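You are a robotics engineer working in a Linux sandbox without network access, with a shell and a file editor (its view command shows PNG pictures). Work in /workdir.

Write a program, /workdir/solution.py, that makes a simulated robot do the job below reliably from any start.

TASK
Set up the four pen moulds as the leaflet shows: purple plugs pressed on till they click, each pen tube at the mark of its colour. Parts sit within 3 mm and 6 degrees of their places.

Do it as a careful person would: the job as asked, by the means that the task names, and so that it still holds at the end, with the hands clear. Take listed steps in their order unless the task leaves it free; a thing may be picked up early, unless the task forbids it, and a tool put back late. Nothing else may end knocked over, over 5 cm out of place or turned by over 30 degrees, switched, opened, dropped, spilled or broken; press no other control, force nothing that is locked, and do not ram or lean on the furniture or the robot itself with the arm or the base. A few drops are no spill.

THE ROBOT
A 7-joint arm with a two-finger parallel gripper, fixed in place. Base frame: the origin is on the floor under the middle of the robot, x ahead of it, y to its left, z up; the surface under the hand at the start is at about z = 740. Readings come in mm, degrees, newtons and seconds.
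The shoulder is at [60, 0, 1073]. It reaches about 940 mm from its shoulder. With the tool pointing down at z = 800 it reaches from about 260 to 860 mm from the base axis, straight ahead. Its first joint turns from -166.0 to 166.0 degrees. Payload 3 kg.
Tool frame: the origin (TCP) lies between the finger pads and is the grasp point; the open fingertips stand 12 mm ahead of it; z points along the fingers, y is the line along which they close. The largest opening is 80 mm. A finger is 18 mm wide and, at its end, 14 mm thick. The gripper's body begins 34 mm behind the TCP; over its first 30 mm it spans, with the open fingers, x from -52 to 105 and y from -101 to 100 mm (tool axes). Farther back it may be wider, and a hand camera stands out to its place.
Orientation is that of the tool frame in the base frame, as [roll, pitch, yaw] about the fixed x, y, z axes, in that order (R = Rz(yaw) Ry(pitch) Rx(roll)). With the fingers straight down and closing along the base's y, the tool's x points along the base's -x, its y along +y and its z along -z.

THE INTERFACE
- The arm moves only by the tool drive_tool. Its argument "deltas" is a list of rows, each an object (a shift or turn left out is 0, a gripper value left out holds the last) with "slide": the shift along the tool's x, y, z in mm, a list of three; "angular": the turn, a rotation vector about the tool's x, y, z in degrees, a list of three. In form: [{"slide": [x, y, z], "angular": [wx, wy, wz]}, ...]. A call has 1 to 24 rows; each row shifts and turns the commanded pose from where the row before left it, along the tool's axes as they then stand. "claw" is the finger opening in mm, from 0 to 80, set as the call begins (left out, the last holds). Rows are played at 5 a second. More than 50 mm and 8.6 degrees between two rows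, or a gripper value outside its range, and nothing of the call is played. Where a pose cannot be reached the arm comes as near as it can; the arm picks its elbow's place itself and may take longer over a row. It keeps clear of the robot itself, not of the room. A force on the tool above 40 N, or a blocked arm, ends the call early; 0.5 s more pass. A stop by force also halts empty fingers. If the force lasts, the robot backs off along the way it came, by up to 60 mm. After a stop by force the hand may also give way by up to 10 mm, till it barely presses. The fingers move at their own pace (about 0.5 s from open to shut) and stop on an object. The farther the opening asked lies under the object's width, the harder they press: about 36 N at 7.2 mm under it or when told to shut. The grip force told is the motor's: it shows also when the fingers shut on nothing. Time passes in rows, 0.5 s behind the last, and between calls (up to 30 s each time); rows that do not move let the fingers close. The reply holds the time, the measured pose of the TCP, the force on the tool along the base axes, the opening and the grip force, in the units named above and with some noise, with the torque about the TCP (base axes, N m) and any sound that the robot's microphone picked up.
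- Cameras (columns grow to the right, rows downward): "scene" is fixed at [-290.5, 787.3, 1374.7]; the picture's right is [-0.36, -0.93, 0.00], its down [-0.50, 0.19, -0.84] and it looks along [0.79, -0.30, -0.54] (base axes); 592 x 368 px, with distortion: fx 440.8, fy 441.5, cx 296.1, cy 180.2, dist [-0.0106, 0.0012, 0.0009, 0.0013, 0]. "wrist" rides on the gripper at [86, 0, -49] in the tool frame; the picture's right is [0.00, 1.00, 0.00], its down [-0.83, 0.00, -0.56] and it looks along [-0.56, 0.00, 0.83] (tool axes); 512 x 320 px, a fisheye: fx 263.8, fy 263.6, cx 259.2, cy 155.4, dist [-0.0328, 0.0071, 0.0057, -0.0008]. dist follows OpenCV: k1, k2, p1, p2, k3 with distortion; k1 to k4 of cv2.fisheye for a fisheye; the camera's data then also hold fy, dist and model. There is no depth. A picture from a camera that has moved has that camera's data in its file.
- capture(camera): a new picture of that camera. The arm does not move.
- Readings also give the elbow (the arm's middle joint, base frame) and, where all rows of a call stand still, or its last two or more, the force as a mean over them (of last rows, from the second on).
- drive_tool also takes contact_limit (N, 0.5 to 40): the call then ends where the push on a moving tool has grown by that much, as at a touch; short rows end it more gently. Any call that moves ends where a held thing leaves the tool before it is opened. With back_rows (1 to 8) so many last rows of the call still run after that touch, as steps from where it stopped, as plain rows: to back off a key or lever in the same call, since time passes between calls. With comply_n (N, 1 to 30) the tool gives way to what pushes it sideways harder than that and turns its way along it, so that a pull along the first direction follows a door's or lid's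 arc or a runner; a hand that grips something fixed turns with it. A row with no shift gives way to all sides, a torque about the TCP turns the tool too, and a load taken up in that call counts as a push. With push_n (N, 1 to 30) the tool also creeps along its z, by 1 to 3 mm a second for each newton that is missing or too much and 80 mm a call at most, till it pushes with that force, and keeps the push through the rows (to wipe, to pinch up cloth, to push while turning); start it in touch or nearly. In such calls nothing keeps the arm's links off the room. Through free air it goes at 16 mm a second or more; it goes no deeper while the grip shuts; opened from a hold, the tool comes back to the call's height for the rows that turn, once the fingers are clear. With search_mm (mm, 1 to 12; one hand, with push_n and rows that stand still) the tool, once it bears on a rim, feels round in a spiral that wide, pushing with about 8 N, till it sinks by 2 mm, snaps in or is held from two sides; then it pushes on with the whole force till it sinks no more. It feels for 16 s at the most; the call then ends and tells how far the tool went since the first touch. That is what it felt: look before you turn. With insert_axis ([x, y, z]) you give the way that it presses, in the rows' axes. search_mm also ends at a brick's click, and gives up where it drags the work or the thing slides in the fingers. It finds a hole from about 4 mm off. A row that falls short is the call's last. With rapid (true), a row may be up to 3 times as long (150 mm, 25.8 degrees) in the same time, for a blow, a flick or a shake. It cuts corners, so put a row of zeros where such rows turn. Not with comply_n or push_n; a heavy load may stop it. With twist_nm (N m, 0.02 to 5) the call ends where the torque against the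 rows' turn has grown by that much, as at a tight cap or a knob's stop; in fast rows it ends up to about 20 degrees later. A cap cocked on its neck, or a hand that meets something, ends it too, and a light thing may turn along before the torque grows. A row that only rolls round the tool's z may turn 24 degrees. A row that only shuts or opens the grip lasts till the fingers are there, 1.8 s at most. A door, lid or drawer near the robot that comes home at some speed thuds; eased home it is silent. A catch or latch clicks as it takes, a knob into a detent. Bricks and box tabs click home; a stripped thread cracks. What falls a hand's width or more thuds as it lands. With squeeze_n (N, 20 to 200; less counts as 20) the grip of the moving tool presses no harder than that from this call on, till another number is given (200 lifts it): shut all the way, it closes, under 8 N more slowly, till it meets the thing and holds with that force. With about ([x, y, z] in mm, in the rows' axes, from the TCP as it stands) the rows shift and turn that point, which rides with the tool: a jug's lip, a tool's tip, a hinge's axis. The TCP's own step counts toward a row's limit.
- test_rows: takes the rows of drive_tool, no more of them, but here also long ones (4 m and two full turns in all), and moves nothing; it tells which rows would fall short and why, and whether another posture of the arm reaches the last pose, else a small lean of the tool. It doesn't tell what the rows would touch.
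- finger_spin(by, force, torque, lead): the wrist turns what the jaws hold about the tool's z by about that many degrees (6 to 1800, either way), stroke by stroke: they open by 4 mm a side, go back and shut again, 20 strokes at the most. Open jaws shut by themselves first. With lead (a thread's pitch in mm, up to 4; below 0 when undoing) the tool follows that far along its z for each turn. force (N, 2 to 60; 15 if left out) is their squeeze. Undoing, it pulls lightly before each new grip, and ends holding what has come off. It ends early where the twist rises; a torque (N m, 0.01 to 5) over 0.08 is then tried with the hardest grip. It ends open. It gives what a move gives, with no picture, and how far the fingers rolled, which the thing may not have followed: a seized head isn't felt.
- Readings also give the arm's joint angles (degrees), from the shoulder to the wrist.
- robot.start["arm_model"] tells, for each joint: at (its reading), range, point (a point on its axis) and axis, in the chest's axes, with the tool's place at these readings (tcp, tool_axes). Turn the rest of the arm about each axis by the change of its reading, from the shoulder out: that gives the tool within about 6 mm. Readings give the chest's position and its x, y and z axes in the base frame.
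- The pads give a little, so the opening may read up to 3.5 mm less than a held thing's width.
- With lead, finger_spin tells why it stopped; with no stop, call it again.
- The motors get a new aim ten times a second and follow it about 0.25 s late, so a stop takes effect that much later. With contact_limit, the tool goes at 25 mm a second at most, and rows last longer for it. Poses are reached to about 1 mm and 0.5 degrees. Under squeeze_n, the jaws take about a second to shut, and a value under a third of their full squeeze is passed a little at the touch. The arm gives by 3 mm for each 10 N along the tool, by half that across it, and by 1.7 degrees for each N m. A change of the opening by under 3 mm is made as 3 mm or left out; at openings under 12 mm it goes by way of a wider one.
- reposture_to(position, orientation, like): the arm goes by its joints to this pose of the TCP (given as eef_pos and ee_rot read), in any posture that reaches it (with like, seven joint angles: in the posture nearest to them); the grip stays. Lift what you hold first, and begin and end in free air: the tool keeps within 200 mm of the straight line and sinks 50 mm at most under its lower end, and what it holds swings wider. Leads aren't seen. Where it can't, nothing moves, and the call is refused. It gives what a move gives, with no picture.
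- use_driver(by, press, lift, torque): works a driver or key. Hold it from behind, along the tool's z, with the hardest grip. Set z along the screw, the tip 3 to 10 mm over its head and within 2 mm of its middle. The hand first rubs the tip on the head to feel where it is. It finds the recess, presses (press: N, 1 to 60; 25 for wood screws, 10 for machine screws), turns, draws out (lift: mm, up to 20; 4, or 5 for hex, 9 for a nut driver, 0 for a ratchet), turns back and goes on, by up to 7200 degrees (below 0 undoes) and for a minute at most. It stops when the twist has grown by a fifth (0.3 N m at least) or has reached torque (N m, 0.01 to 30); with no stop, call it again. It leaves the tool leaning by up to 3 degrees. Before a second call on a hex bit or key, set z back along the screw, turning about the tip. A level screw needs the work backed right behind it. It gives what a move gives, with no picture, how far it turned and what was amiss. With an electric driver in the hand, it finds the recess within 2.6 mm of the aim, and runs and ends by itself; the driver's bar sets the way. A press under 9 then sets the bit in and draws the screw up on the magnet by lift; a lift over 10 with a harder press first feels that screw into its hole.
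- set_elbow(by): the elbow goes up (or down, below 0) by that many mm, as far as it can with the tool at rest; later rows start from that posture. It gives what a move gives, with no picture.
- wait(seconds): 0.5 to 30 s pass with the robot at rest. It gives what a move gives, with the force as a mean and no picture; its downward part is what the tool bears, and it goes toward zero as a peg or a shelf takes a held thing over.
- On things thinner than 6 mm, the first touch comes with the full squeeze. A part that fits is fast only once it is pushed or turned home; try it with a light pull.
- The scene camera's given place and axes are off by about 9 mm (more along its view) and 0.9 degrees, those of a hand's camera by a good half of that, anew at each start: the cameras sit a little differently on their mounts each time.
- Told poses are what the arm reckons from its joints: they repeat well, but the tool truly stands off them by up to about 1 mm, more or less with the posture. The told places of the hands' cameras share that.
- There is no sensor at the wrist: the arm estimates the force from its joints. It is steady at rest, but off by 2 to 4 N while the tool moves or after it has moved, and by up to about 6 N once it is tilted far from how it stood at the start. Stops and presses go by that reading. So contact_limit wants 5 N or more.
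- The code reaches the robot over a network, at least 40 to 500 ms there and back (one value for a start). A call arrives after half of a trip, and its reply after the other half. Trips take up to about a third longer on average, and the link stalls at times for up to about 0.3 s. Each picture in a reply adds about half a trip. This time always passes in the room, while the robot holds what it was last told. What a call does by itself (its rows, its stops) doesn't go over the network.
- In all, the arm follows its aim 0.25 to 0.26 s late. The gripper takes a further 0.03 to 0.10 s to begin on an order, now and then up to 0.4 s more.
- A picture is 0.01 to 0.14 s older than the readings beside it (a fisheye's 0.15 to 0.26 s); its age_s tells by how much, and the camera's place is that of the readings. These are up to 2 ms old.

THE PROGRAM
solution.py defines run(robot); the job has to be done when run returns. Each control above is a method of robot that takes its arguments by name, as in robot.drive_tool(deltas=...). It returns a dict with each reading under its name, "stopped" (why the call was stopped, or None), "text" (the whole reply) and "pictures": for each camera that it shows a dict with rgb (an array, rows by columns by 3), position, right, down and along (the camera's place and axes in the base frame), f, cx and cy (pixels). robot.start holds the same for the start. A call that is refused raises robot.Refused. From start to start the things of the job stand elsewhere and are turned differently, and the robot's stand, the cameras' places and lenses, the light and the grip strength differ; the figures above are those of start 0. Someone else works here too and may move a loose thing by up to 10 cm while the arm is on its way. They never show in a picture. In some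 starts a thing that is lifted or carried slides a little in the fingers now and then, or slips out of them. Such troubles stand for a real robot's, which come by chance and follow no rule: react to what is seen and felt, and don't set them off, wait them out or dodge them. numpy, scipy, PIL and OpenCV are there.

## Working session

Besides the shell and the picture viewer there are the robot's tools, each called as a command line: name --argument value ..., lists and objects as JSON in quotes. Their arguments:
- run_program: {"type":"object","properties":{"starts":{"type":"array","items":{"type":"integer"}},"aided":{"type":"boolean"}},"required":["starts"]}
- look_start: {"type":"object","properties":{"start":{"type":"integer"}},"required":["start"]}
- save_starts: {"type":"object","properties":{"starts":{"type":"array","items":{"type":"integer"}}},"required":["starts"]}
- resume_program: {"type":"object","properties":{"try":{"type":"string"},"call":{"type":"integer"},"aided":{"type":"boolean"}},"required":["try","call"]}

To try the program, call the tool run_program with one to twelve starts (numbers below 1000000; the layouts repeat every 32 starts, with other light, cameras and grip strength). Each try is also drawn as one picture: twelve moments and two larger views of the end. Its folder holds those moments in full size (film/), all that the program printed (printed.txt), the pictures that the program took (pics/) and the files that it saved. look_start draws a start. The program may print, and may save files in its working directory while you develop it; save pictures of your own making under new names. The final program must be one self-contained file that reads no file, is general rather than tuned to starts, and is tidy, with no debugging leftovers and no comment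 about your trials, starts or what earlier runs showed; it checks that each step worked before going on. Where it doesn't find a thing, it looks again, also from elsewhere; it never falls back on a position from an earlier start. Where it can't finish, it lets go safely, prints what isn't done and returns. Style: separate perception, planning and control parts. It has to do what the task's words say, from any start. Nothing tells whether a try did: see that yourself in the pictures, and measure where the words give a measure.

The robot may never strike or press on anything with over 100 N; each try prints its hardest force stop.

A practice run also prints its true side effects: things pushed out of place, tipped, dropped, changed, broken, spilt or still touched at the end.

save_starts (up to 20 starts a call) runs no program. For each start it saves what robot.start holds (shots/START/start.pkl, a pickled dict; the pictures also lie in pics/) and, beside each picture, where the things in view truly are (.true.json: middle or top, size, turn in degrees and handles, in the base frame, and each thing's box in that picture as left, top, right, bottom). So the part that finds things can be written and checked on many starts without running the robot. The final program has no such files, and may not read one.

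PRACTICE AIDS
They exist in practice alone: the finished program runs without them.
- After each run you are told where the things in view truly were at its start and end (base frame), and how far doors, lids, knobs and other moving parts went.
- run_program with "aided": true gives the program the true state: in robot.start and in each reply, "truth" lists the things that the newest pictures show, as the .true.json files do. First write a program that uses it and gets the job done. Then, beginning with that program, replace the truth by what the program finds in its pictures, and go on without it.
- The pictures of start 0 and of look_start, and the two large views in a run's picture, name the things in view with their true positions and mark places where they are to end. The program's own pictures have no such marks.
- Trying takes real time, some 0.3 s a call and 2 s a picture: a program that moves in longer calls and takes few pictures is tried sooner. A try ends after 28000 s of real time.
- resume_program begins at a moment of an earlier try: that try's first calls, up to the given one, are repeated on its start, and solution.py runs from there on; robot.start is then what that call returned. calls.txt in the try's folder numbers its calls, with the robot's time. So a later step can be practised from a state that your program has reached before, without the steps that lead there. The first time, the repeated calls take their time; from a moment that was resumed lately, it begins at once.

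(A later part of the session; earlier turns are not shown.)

```bash
cd /workdir && cat src/d3_parts.py
```

```text
# ======================================================================================================
# Perception: the loose parts
# ======================================================================================================

@dataclass(eq=False)
class Part:
    kind: str
    pose: Pose
    colour: int = None      # a tube's colour, as the number of its station
    station: int = None     # where on the base it stands, once it does
    score: float = 0.0
    moves: int = 0          # how often it has been set down again
    seen_near: bool = False

    @property
    def shape(self):
        return SHAPES[self.kind]

    @property
    def tilt(self):
        return angle_between(self.pose.axis, UP)

    @property
    def layer(self):
        return self.colour if self.kind == "tube" else LAYER[self.kind]

    def __str__(self):
        return f"{COLOURS[self.colour]} tube" if self.kind == "tube" else self.kind


LEAST_SCORE, SURE_SCORE = 0.3, 0.45
LAYER = {"plug": 4, "stopper": 5, "sleeve": 6}
RESTING_TILTS = {"plug": (0, 120), "tube": (0, 90), "stopper": (0, 91, 180), "sleeve": (0, 90)}
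LEANING_TILTS = {"plug": (22, 33, 95), "tube": (75,), "stopper": (60, 120), "sleeve": (79,)}


class Scene:
    """The board with its low wooden fixtures, the base, and the parts."""

    def __init__(self, board, base, views):
        self.board, self.base, self.parts = board, base, []
        self.grid = Grid(board, -BOARD_HALF, BOARD_HALF + 1, 2.0)

        def wood(view):
            red, blue = view.chroma()
            plain = 1 - ramp(paints(view).max(2), 0.05, 0.3)
            return np.dstack([ramp(red - blue, 0.15, 0.3) * plain, plain])

        low, high = (self.grid.gather(views, wood, z)[0] for z in (2, FIXTURE_HEIGHT - 3))
        wooden = np.minimum(low[..., 0] / (low[..., 1] + 0.1), high[..., 0] / (high[..., 1] + 0.1)) > 0.5
        wooden = ndimage.binary_fill_holes(np.pad(wooden[3:-3, 3:-3], 3))
        self.blocks = ndimage.binary_opening(wooden, np.ones((12, 12)))
        self.fixtures = ndimage.binary_dilation(wooden)
        self.room = Grid(board, (-460, -800), (520, 800), 5.0)
        self.clutter = np.zeros(self.room.shape, np.float32)

    def map_clutter(self, views):
        """For each cell of the room, the height of what stands there behind the board."""
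        def tone(view):
            red, blue = view.chroma()
            return blue - red

        x = self.room.xy[..., 0]
        tones, seen = self.room.gather(views, tone, -BOARD_HEIGHT)
        strips = np.abs(np.abs(x[:, 0]) - BOARD_HALF[0] - 35) < 20
        table_tone = ndimage.median_filter(np.median(tones[strips, :, 0], 0), 41)       # along the board

        def bare(view):
            rays, value = view.rays(), cv2.blur(tone(view), (5, 5))
            own = view.covered_by(rays, self.base, np.r_[-BASE_HALF - 5, -BASE_HEIGHT], np.r_[BASE_HALF + 5, 9])
            for part in self.parts:
                own |= silhouette(view, part, 5)
            wanted = table_tone[self.room.index(view.hits(rays, self.table))[1]]
            greyest = np.where(view.rgb[..., 0] > 235, 0.3, 0.5) * np.median(table_tone)
            return (own | (value > np.minimum(wanted, np.median(table_tone)) - 0.15) & (value < greyest)).astype(np.float32)

        share, seen = self.room.gather(views, bare, -BOARD_HEIGHT)
        foreign = ((seen < 0.03) | (share[..., 0] * (seen + 0.02) < 0.25 * seen)) & (x > BOARD_HALF[0] + 20)
        foot, match = find_leaflet(self.room, foreign)
        depth, aside, _ = np.moveaxis(foot.to_local(self.room.points()) + (7, 0, 0), -1, 0)
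        piles = ndimage.binary_opening(np.pad(foreign, 9, "edge"), np.ones((9, 9)))[9:-9, 9:-9]
        piles = ndimage.binary_dilation(np.maximum.accumulate(piles, axis=0))
        height = np.where((depth > 0) & (np.abs(aside) < LEAFLET_HALF + 8),
                          np.minimum(LEAFLET_SLOPE * depth, LEAFLET_HEIGHT),
                          piles * (PILE_HEIGHT if match > 0.5 else LEAFLET_HEIGHT))
        self.clutter = (self.table + height).astype(np.float32) * (height > 0)

    def over_clutter(self, points):
        """How far the nearest of the points is above the clutter, which is taken a little wider for this."""
        return (points[:, 2] - cv2.dilate(self.clutter, np.ones((3, 3)))[self.room.index(points)]).min()

    @property
    def table(self):
        return self.board.p[2] - BOARD_HEIGHT

    def ground(self, points):
        """The height of what a part could rest on, under each point."""
        on_board = (np.abs(self.board.to_local(points)[..., :2]) < BOARD_HALF).all(-1)
        height = self.table + on_board * (BOARD_HEIGHT + FIXTURE_HEIGHT * self.blocks[self.grid.index(points)])
        top = self.base.p[2] - (points - self.base.p)[..., :2] @ self.base.axis[:2] / self.base.axis[2]
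        local = self.base.to_local(np.concatenate([points[..., :2], top[..., None]], -1))
        return np.where((np.abs(local[..., :2]) < BASE_HALF).all(-1), top, height)

    def settled(self, shape, middles, R):
        """The middles, moved up or down till the lowest spot of parts with the axes R is on the ground."""
        feelers = shape.feelers @ R.T
        lowest = feelers[feelers[:, 2] < feelers[:, 2].min() + 1.5]
        spot = np.r_[lowest[:, :2].mean(0), lowest[:, 2].min()]
        return middles + (self.ground(middles + spot) - middles[..., 2] - spot[2])[..., None] * UP

    def over_step(self, shape, middles, R, slack=0.0):
        """How far parts, shrunk by `slack`, clear ground that is higher than their lowest spot."""
        points = middles[..., None, :] + (shape.feelers - slack * unit(shape.feelers)) @ R.T
        ground = self.ground(points)
        raised = ground > points[..., 2].min(-1, keepdims=True) + 4
        return np.where(raised, points[..., 2] - ground, np.inf).min(-1)

    def pin(self, station):
        """The foot of a station's pin, with the base's axes."""
        return self.base.nudged(np.array([STATION_X[station], PIN_Y, 0, 0, 0, 0]))

    def seat(self, kind, station):
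        """Where a part belongs at a station."""
        return self.pin(station).shifted((SEAT[kind] + SHAPES[kind].half) * self.base.axis)

    def move_base(self, base):
        for part in self.parts:
            if part.station is not None:
                part.pose = base @ self.base.inverse() @ part.pose
        self.base = base

    def loose(self):
        return [part for part in self.parts if part.station is None]

    def stack(self, station):
        return {part.kind: part for part in self.parts if part.station == station}

    def layers(self):
        """How many of the leaflet's steps are done at all four stations."""
        return min(len(self.stack(station)) for station in range(4))

    def evidence(self, view):
        """Per pixel and layer, how much it looks like that sort of part, and whether that can be told."""
        if "evidence" not in view.cache:
            view.cache["evidence"] = self._evidence(view)
        return view.cache["evidence"]

    def _evidence(self, view):
        rays, eye = view.rays(), view.camera.p

        def hit(z):
            return view.hits(rays, self.board.p[2] + z)

        marks = view.covered_by(rays, self.base, (-BASE_HALF[0], MARK_Y - MARK_HALF[1] - 2, -1),
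                                (BASE_HALF[0], MARK_Y + MARK_HALF[1] + 2, 1))
        on_base = view.covered_by(rays, self.base, np.r_[-BASE_HALF - 2, -BASE_HEIGHT], np.r_[BASE_HALF + 2, 1])
        free = (view.clear > 0) & (paints(view).max(2) < 0.3) & ~on_base
        for z in (0, FIXTURE_HEIGHT / 2, FIXTURE_HEIGHT):
            free &= ~self.fixtures[self.grid.index(hit(z))]
        on_board = view.covered_by(rays, self.board, np.r_[-BOARD_HALF, -BOARD_HEIGHT], np.r_[BOARD_HALF, 0])
        spot = self.board.to_local(hit(-BOARD_HEIGHT))[..., :2]
        red, blue = view.chroma()
        light = np.log(view.rgb.mean(2) + 4)
        pale = free & ~on_board & (blue - red > -0.25) & (light > np.median(light[free]) + 0.15)
        patches, count = ndimage.label(ndimage.binary_opening(pale, iterations=2))
        footprint = ((hit(0) - eye) ** 2).sum(2) / view.focal.prod()
        clutter = (np.r_[0, ndimage.sum(footprint, patches, np.arange(count) + 1)] > 7000)[patches]
        on_table = ~on_board & (spot > WORK_AREA[0]).all(2) & (spot < WORK_AREA[1]).all(2)
        clutter = ndimage.binary_dilation(clutter, iterations=4)
        on_table &= ~clutter
        over_table = ndimage.binary_erosion(on_table & ~on_base, iterations=2)
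        on_board, on_table = (ndimage.binary_erosion(mask & free, iterations=2) for mask in (on_board, on_table))

        zoom = np.clip(280 / (eye[2] - self.table), 1, 2.2)
        lighter = light - ground_value(light, on_board, 0.08, zoom)
        greyer = ramp(blue - red - ground_value(blue - red, on_table, 0.06, zoom), 0.12, 0.3)
        paler = light - ground_value(light, on_table & (greyer < 0.1), 0.15, zoom)
        neutral = ramp(np.abs(blue - red), 0.3, 0.18)
        white = np.where(on_board, ramp(lighter, 0.55, 0.9) * neutral, on_table * greyer * ramp(paler, 0.15, 0.4))
        near = int(16 * view.focal[0] / (eye[2] - self.table + 60)) | 1
        by_white = cv2.dilate(cv2.blur(white, (3, 3)), cv2.getStructuringElement(cv2.MORPH_ELLIPSE, (near, near)))
        stopper = np.maximum(white, 0.8 * by_white * np.where(on_board, ramp(lighter, 0.25, 0.6), on_table * greyer))
        sleeve = np.where(on_board, ramp(lighter, 0.04, 0.28) * ramp(lighter, 1.2, 0.8) * neutral,
                          on_table * greyer * ramp(paler, 0.6, 0.3))
        coloured = paints(view).copy()      # the wood's warm light dulls the green and blue tubes
        dull = np.dstack([ramp(red, 0.05, -0.15) * ramp(blue, -0.1, -0.25), ramp(blue, -0.1, 0.08) * ramp(red, 0.16, 0.08)])
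        coloured[..., 2:4] = np.maximum(coloured[..., 2:4], dull * (over_table * ramp(paler, -0.15, -0.4))[..., None])
        known = np.dstack([view.clear * ~marks] * 4 + [view.clear] + [on_board | on_table | clutter] * 2)
        known = known.astype(np.float32)
        return np.dstack([coloured, stopper, sleeve]).astype(np.float32) * known, known


def ground_value(value, mask, tolerance, zoom):
    """The slowly changing value of the ground inside `mask`, unmoved by things that rise above it."""
    weight = mask.astype(np.float32)
    for sigma in (12, 7, 5, 5):
        total, share = (cv2.GaussianBlur(cv2.resize(image.astype(np.float32), None, fx=0.25, fy=0.25,
                                                    interpolation=cv2.INTER_AREA), (0, 0), sigma * zoom)
                        for image in (weight * value, weight))
        ground = cv2.resize(total / (share + 1e-6), value.shape[::-1])
        rise = (value - ground) / tolerance
        weight = mask / (1 + np.where(rise > 0, rise, rise / 3) ** 2) ** 2
    return ground


def ridges(view, height):
    """How much each pixel lies on a thin bright line, such as a clear sleeve's rim at that height."""
    if "ridges" not in view.cache:
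        width = int(np.clip(5.5 * view.focal[0] / max(view.camera.p[2] - height, 1) + 1, 5, 15)) | 1
        lines = cv2.morphologyEx(np.log(view.rgb[..., 2] + 4), cv2.MORPH_TOPHAT,
                                 cv2.getStructuringElement(cv2.MORPH_ELLIPSE, (width, width)))
        view.cache["ridges"] = ramp(lines, 0.03, 0.18)
    return view.cache["ridges"]


def silhouette(view, part, grow=1.5):
    """The pixels that a part covers."""
    mask = np.zeros(view.clear.shape, np.uint8)
    if view.camera.to_local(part.pose.p)[2] > 0:
        points = part.shape.surface(8.0)
        hull = cv2.convexHull(view.project(part.pose.to_world(points + grow * unit(points))).astype(np.int32))
        cv2.fillConvexPoly(mask, hull, 1)
    return mask > 0


class Finder:
    """Searches a set of pictures for one sort of part; what other parts cover is left out."""

    def __init__(self, scene, views, kind, layer, others):
        self.scene, self.views, self.shape, self.kind = scene, views, SHAPES[kind], kind
        self.images = {view: np.dstack([image[..., layer] for image in scene.evidence(view)]) for view in views}
        for part in others:
            self.leave_out(part)

    def leave_out(self, part):
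        for view, image in self.images.items():
            if not part.shape.clear or self.kind == "sleeve":
                image[silhouette(view, part)] = 0

    def scores(self, middles, axes):
        """For many poses, how well the evidence fills the outline and ends there: 1 is perfect."""
        shape = self.shape
        heights = np.linspace(-0.8, 0.8, 4) * shape.half
        widths = np.array([shape.radius_at(np.linspace(z - 3, z + 3, 5)).max() + 3.5 for z in heights])
        total, weight = np.zeros(len(middles)), np.zeros(len(middles))
        for view, image in self.images.items():
            trust = view.trust(middles)
            use = np.flatnonzero((trust > 0.15) & view.sees(middles))
            if not len(use):
                continue
            middle, axis = middles[use, None], axes[use, None]
            sight = unit(middle - view.camera.p)
            across = unit(np.cross(axis, sight) + 1e-6)
            third = np.cross(across, axis)
            inside = middle + shape.probes[:, :1] * across + shape.probes[:, 1:2] * third + shape.probes[:, 2:] * axis
            beside = [middle + heights[:, None] * axis + side * widths[:, None] * across for side in (-1, 1)]
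            ends = [middle + side * (shape.half * axis + (3.5 + radius * np.abs((axis * sight).sum(2, keepdims=True)))
                                     * np.cross(sight, across))
                    for side, radius in ((-1, shape.radii[0]), (1, shape.radii[-1]))]
            values = view.sample(image, view.project(np.concatenate([inside, *beside, *ends, *ends], 1)))
            if self.kind == "tube":
                values[:, :len(shape.probes)] *= self._through_wall((axis * sight).sum(2), (third * sight).sum(2))
            fill, rim = values[:, :len(shape.probes)].mean(1), values[:, len(shape.probes):].mean(1)
            total[use] += trust[use] * (fill[:, 0] - fill[:, 1] * 0.8 * rim[:, 0] / (rim[:, 1] + 0.1))
            weight[use] += trust[use] * fill[:, 1]
        return total / (weight + 0.25 * min(len(self.views) / 4, 1))

    def _through_wall(self, along, aslant):
        """Which probes are seen through a tube's painted wall, and not through its bare end."""
        x, y, z = self.shape.probes.T
        at_end = y - (self.shape.half + z * np.sign(along)) * aslant / (np.abs(along) + 1e-6)
        return (np.hypot(x, at_end) > self.shape.radius + 1)[..., None]

    def score(self, pose):
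        return float(self.scores(pose.p[None], pose.axis[None])[0])

    def guesses(self, area, count):
        """The likeliest resting poses in an area of the board's frame, apart from each other."""
        scene, shape = self.scene, self.shape
        grid = Grid(scene.board, *area, 3.0)
        levels = np.linspace(-8, 0.8 * shape.length, 7)
        seen = np.array([grid.gather(self.views, self.images.get, z)[0] for z in levels])
        seen = seen[..., 0] / (seen[..., 1] + 0.15)
        found = []
        for tilt in RESTING_TILTS[self.kind] + LEANING_TILTS[self.kind]:
            rise = abs(np.cos(np.radians(tilt))) * shape.length + np.sin(np.radians(tilt)) * 1.6 * shape.radius
            likely = ndimage.gaussian_filter(seen[levels < max(rise - 6, 3)].mean(0), 0.45 * shape.radius / grid.cell)
            peaks = ndimage.maximum_filter(likely, int(shape.length / grid.cell))
            rank = np.where((likely > 0.1) & (likely > 0.6 * peaks), likely / (peaks + 0.3), 0).ravel()
            headings = np.arange(0, 180 if tilt == 90 else 360, 15.0) if 0 < tilt < 180 else [0]
            cells = np.argsort(-rank)[:min(np.count_nonzero(rank), 2400 * count // len(headings))]
            spots = grid.points().reshape(-1, 3)[cells]
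            for heading in headings:
                R = turn(heading * UP) @ turn([0, tilt, 0])
                middles = scene.settled(shape, spots, R)
                middles = middles[scene.over_step(shape, middles, R, 2.5) > -3]
                if tilt in LEANING_TILTS[self.kind]:
                    middles = middles[scene.over_step(shape, middles, R) < 4]
                axes = np.tile(R[:, 2], (len(middles), 1))
                prior = 1.1 if tilt == 0 else 1.0 if tilt in RESTING_TILTS[self.kind] else 0.9
                found.append((prior * self.scores(middles, axes), middles, axes))
        scores, middles, axes = (np.concatenate(column) for column in zip(*found))
        best, crowd, twins = [], np.zeros(len(scores)), np.zeros(len(scores))
        while len(best) < 4 * count and len(scores) and scores.max() > 0.12:
            top = scores.argmax()
            best.append(Pose(middles[top], frame_along(axes[top])))
            apart, alike = np.linalg.norm(middles - middles[top], axis=1), axes @ axes[top]
            crowd += apart < 0.6 * shape.length
            twins += (apart < 0.6 * shape.length) & (np.abs(axes[:, 2] - axes[top, 2]) < 0.01)
            same = (apart < 1.2 * shape.radius) & ((np.abs(alike) if shape.bore else alike) > 0.9)
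            scores[same | (crowd >= 4) | (twins >= 2)] = 0
        return best

    def refine(self, pose, slack=3.0):
        """Fit a pose on the edges, and lay it flat or upright where it nearly is. Gives it with its score."""
        shape = self.shape
        views = [view for view in self.views if view.trust(pose.p) > 0.3 and view.sees(pose.p)]
        views = sorted(views, key=lambda view: -view.trust(pose.p))[:7]
        if not views:
            return pose, 0.0
        reaches = tuple(r * max(views[0].scale_at(pose.p), 1) ** 0.7 for r in (slack + 1, 3, 2, 1.5))
        pose, fit = fit_part(shape, pose, views, (slack,) * 3 + (2 * slack,) * 2, reaches)
        sight = unit(sum(view.trust(pose.p) * unit(pose.p - view.camera.p) for view in views))
        found = [(pose, fit, 0.85 if abs(self.scene.over_step(shape, pose.p, pose.R)) < 4 else 0.6)]
        for resting in RESTING_TILTS[self.kind]:
            R = turn(np.degrees(np.arctan2(pose.axis[1], pose.axis[0])) * UP) @ turn([0, resting, 0])
            middle = self.scene.settled(shape, pose.p, R)
            if angle_between(pose.axis, R[:, 2]) < 9 and -12 < pose.p[2] - middle[2] < 3.5:
                middle = pose.p + sight * (middle[2] - pose.p[2]) / min(sight[2], -0.5)
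                sigmas = (0.3, 2, 2, 3, 0) if 0 < resting < 180 else (2, 2, 0.3, 0, 0)
                found.append((*fit_part(shape, Pose(middle, R), views, sigmas, reaches[-3:]), 1 - 0.1 * (resting == 180)))
        return max(((pose, self.score(pose) * (0.4 + fit.support) * belief) for pose, fit, belief in found),
                   key=lambda item: item[1])


def rim_score(scene, views, pose):
    """How clearly a standing sleeve's upper rim shows, as a thin bright ring."""
    shape, total, weight = SHAPES["sleeve"], 0.0, 0.3
    top = pose.p + np.sign(pose.axis[2]) * shape.half * pose.axis
    angles = np.linspace(0, 2 * np.pi, 32, endpoint=False)
    ring = np.outer(np.cos(angles), pose.R[:, 0]) + np.outer(np.sin(angles), pose.R[:, 1])
    rings = top + ((shape.radius + shape.bore) / 2 + np.array([0, -3.5, 3.5]))[:, None, None] * ring
    for view in views:
        share = view.trust(top) * view.sees(rings).all(0)
        on, within, around = view.sample(ridges(view, scene.board.p[2] + shape.length), view.project(rings))
        total, weight = total + (share * (on - (within + around) / 2)).mean(), weight + share.mean()
    return total / weight


class SleeveFinder(Finder):
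    """A standing clear sleeve may show nothing but its upper rim."""

    def score(self, pose):
        return super().score(pose) + (rim_score(self.scene, self.views, pose) if abs(pose.axis[2]) > 0.95 else 0)

    def guesses(self, area, count):
        shape, grid = self.shape, Grid(self.scene.board, *area, 1.25)
        off = np.hypot(*np.mgrid[-16:17, -16:17]) * grid.cell - (shape.radius + shape.bore) / 2
        on, beside = np.exp(-(off / 1.2) ** 2), np.exp(-((np.abs(off) - 3.5) / 1.2) ** 2)
        top = self.scene.board.p[2] + shape.length
        lines = grid.gather(self.views, lambda view: ridges(view, top), shape.length)[0][..., 0]
        rings = cv2.filter2D(lines, -1, (on / on.sum() - beside / beside.sum()).astype(np.float32))
        peaks = (rings == ndimage.maximum_filter(rings, 21)) & (rings > 0.08)
        middles = grid.points(shape.half)[peaks][np.argsort(-rings[peaks])[:count + 2]]
        return [Pose(p, np.eye(3)) for p in middles] + super().guesses(area, count)


def finder_for(scene, views, part, others):
    return (SleeveFinder if part.shape.clear else Finder)(scene, views, part.kind, part.layer, others)


def overlap(a, b):
    return b.shape.holds(b.pose.to_local(a.pose.to_world(a.shape.probes * (0.7, 0.7, 1))), -0.5).any()


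def find_loose(scene, views, kind, colour, count, others, area=WORK_AREA):
    """Up to `count` loose parts of one sort, the surest first, that do not overlap `others`."""
    finder = finder_for(scene, views, Part(kind, None, colour), others)
    candidates = [Part(kind, pose, colour, None, score)
                  for pose, score in map(finder.refine, finder.guesses(area, count + 1))]
    found = []
    for part in sorted(candidates, key=lambda part: -part.score):
        if len(found) < count and part.score > LEAST_SCORE and not any(overlap(part, b) for b in others + found):
            found.append(part)
    return found


def find_all_loose(scene, views):
    """All parts that are not mounted yet, as far as the pictures show them."""
    mounted, found = [part for part in scene.parts if part.station is not None], []
    for kind in ORDER:
        for colour in range(4) if kind == "tube" else [None]:
            count = (1 if kind == "tube" else 4) - sum(p.kind == kind and p.colour == colour for p in mounted)
            found += find_loose(scene, views, kind, colour, count, mounted + found) if count else []
    return found


def find_again(scene, views, part, reach=45.0):
    """A loose part's pose and score in new pictures, searched for around its last known place."""
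    others = [other for other in scene.parts if other is not part]
    finder, middle = finder_for(scene, views, part, others), scene.board.to_local(part.pose.p)[:2]
    found = [finder.refine(pose) for pose in [part.pose] + finder.guesses((middle - reach, middle + reach), 2)]
    found = [(pose, score) for pose, score in found if not any(overlap(Part(part.kind, pose), b) for b in others)]
    return max(found, key=lambda item: item[1], default=(part.pose, 0.0))


def shows(scene, view, part, pose):
    """Whether one picture on its own shows a loose part at a pose, by its colour or by its edges."""
    finder = finder_for(scene, [view], part, [other for other in scene.parts if other is not part])
    return finder.score(pose) + fit_part(part.shape, pose, [view], (0.5, 0.5, 0.5, 1, 1), (2, 1.5))[1].support > 0.6
```

```bash
cd /workdir && cat src/e_kin.py src/f_room.py src/h_arm.py
```

```text
# ======================================================================================================
# Planning: the arm's kinematics
# ======================================================================================================

# Balls that cover the wrist and the forearm: their places along the sixth joint's axis and toward the elbow.
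ARM_BALLS = np.array([(0, 0), (85, 0), (85, 60), (75, 130), (40, 200), (0, 260), (0, 330)], float)
ARM_RADII = np.array([58.0, 60.0, 48.0, 46.0, 60.0, 64.0, 70.0])


class Kinematics:
    """Forward and inverse kinematics for many poses at once, from the robot's own arm model."""

    ELBOW_STRAIGHT = 30.0

    def __init__(self, start):
        model = start["arm_model"]
        chest = Pose(np.array(start["chest position"], float), np.array(start["chest axes"], float).T)
        self.at = np.array(model["at"], float)
        self.points = chest.to_world(model["point"])
        self.axes = unit(np.array(model["axis"]) @ chest.R.T)
        self.tool = Pose(chest.to_world(model["tcp"]),
                         Rotation.from_euler("xyz", start["ee_rot"], degrees=True).as_matrix())
        self.low, self.high = (np.array(model["range"], float) + (5, -5)).T
        self.low[3] = max(self.low[3], self.ELBOW_STRAIGHT)

    def forward(self, q):
        """TCP positions and axes, and each joint's point and axis, for rows of joint angles."""
        q = np.atleast_2d(q)
        R, t = np.tile(np.eye(3), (len(q), 1, 1)), np.zeros((len(q), 3))
        points, axes = [], []
        for i in range(7):
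            points.append(R @ self.points[i] + t)
            axes.append(R @ self.axes[i])
            R = R @ turn((q[:, i] - self.at[i])[:, None] * self.axes[i])
            t = points[-1] - R @ self.points[i]
        return R @ self.tool.p + t, R @ self.tool.R, np.stack(points, 1), np.stack(axes, 1)

    def balls(self, q):
        """The middles of the arm's balls, for rows of joint angles."""
        _, _, pivots, axes = self.forward(q)
        return pivots[:, 5, None] + ARM_BALLS[:, :1] * axes[:, 5, None] - ARM_BALLS[:, 1:] * axes[:, 4, None]

    def solve(self, poses, seed=None, elbow_up=True):
        """Joint angles for each pose, and whether they reach it."""
        p, R = np.array([pose.p for pose in poses]), np.array([pose.R for pose in poses])
        q = self._seed(p, R) if seed is None else np.array(np.broadcast_to(seed, (len(p), 7)))
        for step in range(40):
            tcp, axes, pivots, spins = self.forward(q)
            error = np.hstack([(p - tcp) / 300, np.radians(rotvec_of(R @ axes.transpose(0, 2, 1)))])
            J = np.concatenate([np.cross(spins, tcp[:, None] - pivots) / 300, spins], 2).transpose(0, 2, 1)
            room = np.minimum(q - self.low, self.high - q)
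            ease = np.clip(room / 15, 0.05, 1)
            inverse = ease[:, :, None] * J.transpose(0, 2, 1) @ np.linalg.inv(
                (J * ease[:, None]) @ J.transpose(0, 2, 1) + 2e-3 * np.eye(6))
            wish = np.radians(np.clip(1 - room / 25, 0, 1) * np.sign((self.low + self.high) / 2 - q) * 4)
            wish[:, 2] -= 0.15 * np.radians(q[:, 2])
            wish *= elbow_up and step < 28
            move = np.degrees(wish + (inverse @ (error - (J @ wish[..., None])[..., 0])[..., None])[..., 0])
            q = np.clip(q + move / np.maximum(np.abs(move).max(1, keepdims=True) / 20, 1), self.low, self.high)
        return q, np.linalg.norm(error, axis=1) < 0.004

    def strain(self, q):
        """A cost for joints that are near the ends of their ranges."""
        return 0.5 * (np.clip(1 - np.minimum(q - self.low, self.high - q) / 20, 0, 1) ** 2).sum(1)

    def _seed(self, p, R):
        bearing = np.degrees(np.arctan2(p[:, 1], p[:, 0]))
        upright = np.array([frame_along(-r[:, 2]).T @ r[:, 0] for r in R])
        heading = np.degrees(np.arctan2(-upright[:, 1], -upright[:, 0]))
        centre = (self.low[6] + self.high[6]) / 2
        q = np.tile([0.0, 25, 0, 110, 0, 45, 0], (len(p), 1))
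        q[:, 0] = bearing
        q[:, 6] = np.clip((bearing - heading - centre + 180) % 360 - 180 + centre, self.low[6], self.high[6])
        return q


# ======================================================================================================
# Planning: room for the hand
# ======================================================================================================

def box_surface(low, high, spacing):
    sides = [np.linspace(a, b, int((b - a) / spacing) + 2) for a, b in zip(low, high)]
    points = np.array(list(itertools.product(*sides)))
    return points[(np.isclose(points, low) | np.isclose(points, high)).any(1)]


HAND_BOXES = [((-23, -105, -62), (23, 105, -32)), ((-30, -105, -107), (30, 105, -62)),      # the body
              ((-55, -47, -86), (-27, 47, -43)),                                            # the box on its back
              ((73, -17, -79), (113, 17, -39)), ((28, -16, -97), (76, 16, -62)),            # the camera
              ((-47, -47, -260), (47, 47, -107)), ((-30, -98, -165), (30, -47, -110))]      # the last link
HAND_BODY = np.vstack([box_surface(low, high, 9.0 if high[2] > -100 else 16.0) for low, high in HAND_BOXES])
BALL = unit(box_surface((-1, -1, -1), (1, 1, 0.2), 0.6))


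@functools.lru_cache(None)
def hand_points(width, opening):
    """Points on the hand, with the room that its fingers sweep between two gaps."""
    fingers = []
    for z in np.r_[np.arange(-32, 0, 4.0), np.arange(0, FINGERTIP + 1, 2.0)]:
        thick, half = np.interp(z, (-27, -10), (26, 14)), np.interp(z, (-27, -10), (11, FINGER_HALF))
        layer = box_surface((-half, width / 2, -1), (half, opening / 2 + thick, 1), 3.5 if z > -1 else 5.0)
        fingers.append(layer[layer[:, 2] == (1 if z == FINGERTIP else 0) if z > -1 else layer[:, 2] == 1])
        fingers[-1][:, 2] = z
    fingers = np.vstack(fingers)
    return np.vstack([fingers, fingers * (1, -1, 1), HAND_BODY])


def meets_hand(points):
    """Whether any of the points, in the tool's frame, touches the hand's body."""
    return any(((points > np.array(low) - 2) & (points < np.array(high) + 2)).all(1).any() for low, high in HAND_BOXES)


class Obstacles:
    """Height maps of the scene, grown by several margins. A tighter fit costs more."""

    MARGINS = ((1.2, 1.5), (3.5, 0.5), (6.0, 0.15), (12.0, 0.0))

    def __init__(self, scene, around=None, skip=()):
        self.scene = scene
        if around is None:
            self.grid = scene.room
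        else:
            middle = np.round(scene.board.to_local(around)[:2] / 1.25) * 1.25 + 0.625
            self.grid = Grid(scene.board, middle - 350, middle + 350, 1.25)
        cells = self.grid.points()
        ground = scene.ground(cells).astype(np.float32)
        things = np.where(scene.fixtures[scene.grid.index(cells)] & (ground < scene.board.p[2] + 1),
                          scene.board.p[2] + FIXTURE_HEIGHT, scene.clutter[scene.room.index(cells)]).astype(np.float32)
        solids = [(part.shape, part.pose) for part in scene.parts if part not in skip]
        solids += [(PIN, scene.pin(k).shifted(PIN.half * UP)) for k in range(4) if not scene.stack(k)]
        self.parts = spatial.cKDTree(np.vstack([scene.base.p] + [pose.to_world(shape.feelers) for shape, pose in solids]))
        for shape, pose in solids:
            points = pose.to_world(shape.surface(1.2))
            np.maximum.at(things, self.grid.index(points), points[:, 2])
        self.maps, grown = [], 0
        for margin, _ in self.MARGINS:
            cells = max(int(np.ceil(margin / self.grid.cell)) - grown, 0)
            disc = cv2.getStructuringElement(cv2.MORPH_ELLIPSE, (2 * cells + 1,) * 2) if cells > 1 else np.ones((3, 3))
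            if cells:
                ground, things, grown = cv2.dilate(ground, disc), cv2.dilate(things, disc), grown + cells
            self.maps.append(np.maximum(ground + 0.5, things + 0.7 * margin))

    def cost(self, points):
        """For each row of points, the cost of its tightest fit; infinite where it collides."""
        height, cells = points[..., 2], self.grid.index(points)
        cost = np.full(len(points), np.inf)
        for heights, (_, price) in zip(self.maps, self.MARGINS):
            cost[(height >= heights[cells]).all(1)] = price
        board = self.scene.board
        beyond = np.abs((points - board.p) @ board.R[:, 1]).max(1) > BOARD_HALF[1] + ELBOW_ROOM
        return np.where(beyond, np.inf, cost)

    def hand_cost(self, poses, points):
        return np.concatenate([self.cost(np.array([pose.to_world(points) for pose in poses[i:i + 200]]))
                               for i in range(0, len(poses), 200)])

    def arm_room(self, balls):
        """How far the arm stays from the parts, for each row of its balls."""
        return (self.parts.query(balls)[0] - ARM_RADII).min(1)

    def arm_cost(self, balls):
        """The robot may hold its elbow a little otherwise than planned, so the arm wants more room than the hand."""
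        room = self.arm_room(balls)
        skin = balls[:, :, None] + (ARM_RADII[:, None, None] + 8) * BALL
        return self.cost(skin.reshape(len(balls), -1, 3)) + np.where(room > 2, np.interp(room, (2, 20, 45), (2, 0.5, 0)), np.inf)


# ======================================================================================================
# Control: the arm
# ======================================================================================================

TOUCH = 6.0         # N: the least push that the arm can tell from its own friction
EMPTY_GAP = 3.5


class Trouble(Exception):
    """A step did not work; the job looks again and decides what to do."""


class Arm:
    """Drives the tool to poses in the base frame and keeps the latest readings."""

    def __init__(self, robot, planner):
        self.robot, self.planner, self.calibration = robot, planner, Calibration()
        self.grip, self.clicks = None, 0
        self._read(robot.start)
        self.aim = self.pose
        self.camera = self.pose.inverse() @ View(robot.start["pictures"]["wrist"], self.calibration).told

    def _read(self, reply):
        self.pose = Pose(np.array(reply["eef_pos"], float),
                         Rotation.from_euler("xyz", reply["ee_rot"], degrees=True).as_matrix())
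        self.force = np.array(reply["wrist_force"], float)
        self.gap = float(reply["finger_gap"])
        self.joints = np.array(reply["joint angles"], float)
        self.elbow = np.array(reply["elbow"], float)
        self.stopped = reply.get("stopped")
        self.clicks += any(line.startswith("heard") and ("snap" in line or "click" in line)
                           for line in reply["text"].splitlines())
        if self.grip and self.gap < EMPTY_GAP:
            self.grip, self.aim = None, self.pose
            raise Trouble("the part has slipped out of the fingers")

    def _call(self, control, **arguments):
        try:
            self._read(control(**arguments))
        except self.robot.Refused as refusal:
            raise Trouble("the arm finds no way there") from refusal

    @property
    def outline(self):
        return self.grip.outline if self.grip else hand_points(0.0, 80.0)

    def _rows(self, poses, pace):
        rows, last = [], self.aim
        for pose in poses:
            count = int(max(np.array(last.apart(pose)) / (pace, 8.0))) + 1
            stops = [last.toward(pose, i / count) for i in range(count + 1)]
            rows += [({"slide": a.to_local(b.p).tolist(), "angular": rotvec_of(a.R.T @ b.R).tolist()}, b)
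                     for a, b in zip(stops, stops[1:])]
            last = pose
        return rows

    def move(self, *poses, pace=45.0, still=0, **options):
        """Drive through the poses, `pace` mm a row at most. False if the robot stopped early."""
        poses = poses or (self.aim,)
        rows = self._rows(poses, pace) + [({"slide": [0, 0, 0]}, poses[-1])] * still
        for i in range(0, len(rows), 24):
            deltas, stops = zip(*rows[i:i + 24])
            self._call(self.robot.drive_tool, deltas=list(deltas), **options)
            if self.stopped:
                self.aim = self._stopping_place((self.aim,) + stops)
                return False
            self.aim = stops[-1]
        return True

    def _stopping_place(self, stops):
        """After a stop the robot aims at the place on its way that the tool has got to."""
        places = []
        for a, b in zip(stops, stops[1:]):
            way = b.p - a.p
            places.append(a.toward(b, np.clip((self.pose.p - a.p) @ way / (way @ way + 1e-9), -10, 1)))
        place = min(places, key=lambda place: sum(place.apart(self.pose)))
        return place if place.near(self.pose, 3.0, 2.0) else self.pose

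    def feel(self, goal, pace=2.0):
        """Creep toward a pose till something is touched. True if it got there."""
        return self.move(goal, pace=pace, contact_limit=TOUCH)

    def lower(self, goal):
        """Go to a pose near things, where nothing should be in the way."""
        if not self.move(goal, pace=10.0, contact_limit=1.5 * TOUCH):
            raise Trouble("the hand was stopped on its way down")

    def settle(self, goal):
        """Like `lower`, but making up for what the arm falls short by."""
        self.lower(goal)
        for _ in range(2):
            if not self.pose.near(goal, 1.0, 0.9):
                self.aim = self.aim.toward(self.pose, 0.7)
                self.move(goal, pace=5.0, still=1)
        if not self.pose.near(goal, 3.0, 2.0):
            raise Trouble("the arm does not reach")

    def push(self, axis, depth, most, idle):
        """Push against `axis` in small steps, giving way sideways, till the tool is `depth` lower, the force
        has grown from `idle` by `most`, or something clicks."""
        end, clicks = self.pose.p @ axis - depth, self.clicks
        for _ in range(int(depth / 2 + most / 4) + 2):
            force = self.force - idle
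            if self.clicks > clicks or force @ axis > most or self.pose.p @ axis < end:
                break
            side = force - (force @ axis) * axis
            give = 0.12 * side * (np.linalg.norm(side) > 4)
            if not self.move(self.aim.shifted(give - 2 * axis), still=2):
                break

    def ease_off(self, axis):
        """Stop pushing, without moving the tool."""
        ahead = (self.pose.p - self.aim.p) @ axis
        if ahead > 1.5:
            self.move(self.aim.shifted(ahead * axis), pace=5.0)

    def rise(self):
        """Go straight up to travelling height."""
        if not self.pose.near(self.aim, 3.0, 2.0):
            self.aim = self.pose
        top = self.planner.raised(self.aim, self.outline, self.joints)
        height = top.p[2] - self.aim.p[2]
        if height > 2:
            self.move(*(self.aim.shifted(min(z, height) * UP) for z in (4, 10, 20, 35, height)), pace=25.0)

    def travel(self, goal, joints, **options):
        """Go up and across to a pose at travelling height, in about that posture."""
        self.rise()
        self.move(*self.planner.route(self.joints, joints, self.outline), goal, pace=25.0 if self.grip else 45.0, **options)
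        if not self.pose.near(goal, 4.0, 3.0):
            self._reposture(goal, joints)
        sag = self.planner.kinematics.forward(joints)[2][0, 3, 2] - self.elbow[2]
        if sag > 30:
            self._call(self.robot.set_elbow, by=float(sag))
        self.aim = self.aim.toward(self.pose, 0.25 if self.pose.near(goal, 1.5, 1.0) else 1.0)

    def _reposture(self, goal, joints):
        self.aim = self.pose
        self.move(self.planner.raised(self.aim, self.outline).shifted(60 * UP))
        self._call(self.robot.reposture_to, position=(goal.p + 60 * UP).tolist(), like=joints.tolist(),
                   orientation=Rotation.from_matrix(goal.R).as_euler("xyz", degrees=True).tolist())
        self.aim = self.pose
        if not self.move(goal):
            raise Trouble("the arm does not reach")

    def close_on(self, grip):
        """Shut the fingers. True if they hold something of the grip's width."""
        self.move(claw=0, still=3)
        self.grip = grip if grip.least_gap < self.gap < grip.width + 2 else None
        return self.grip is not None

    def open_to(self, opening):
        self.grip = None
        self.move(claw=float(opening), still=2)

    def looking_at(self, point, heading, lean, distance):
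        """The pose of the tool from which the hand's camera has a point in the middle of its picture."""
        R = hand_axes(heading, lean)
        return Pose(point - R @ (self.camera.p + distance * self.camera.axis), R)

    def look(self):
        """A picture from the hand's camera, with the arm at rest."""
        self._call(self.robot.wait, seconds=0.5)
        return View(self.robot.capture(camera="wrist")["pictures"]["wrist"], self.calibration, self.pose, self.gap)
```

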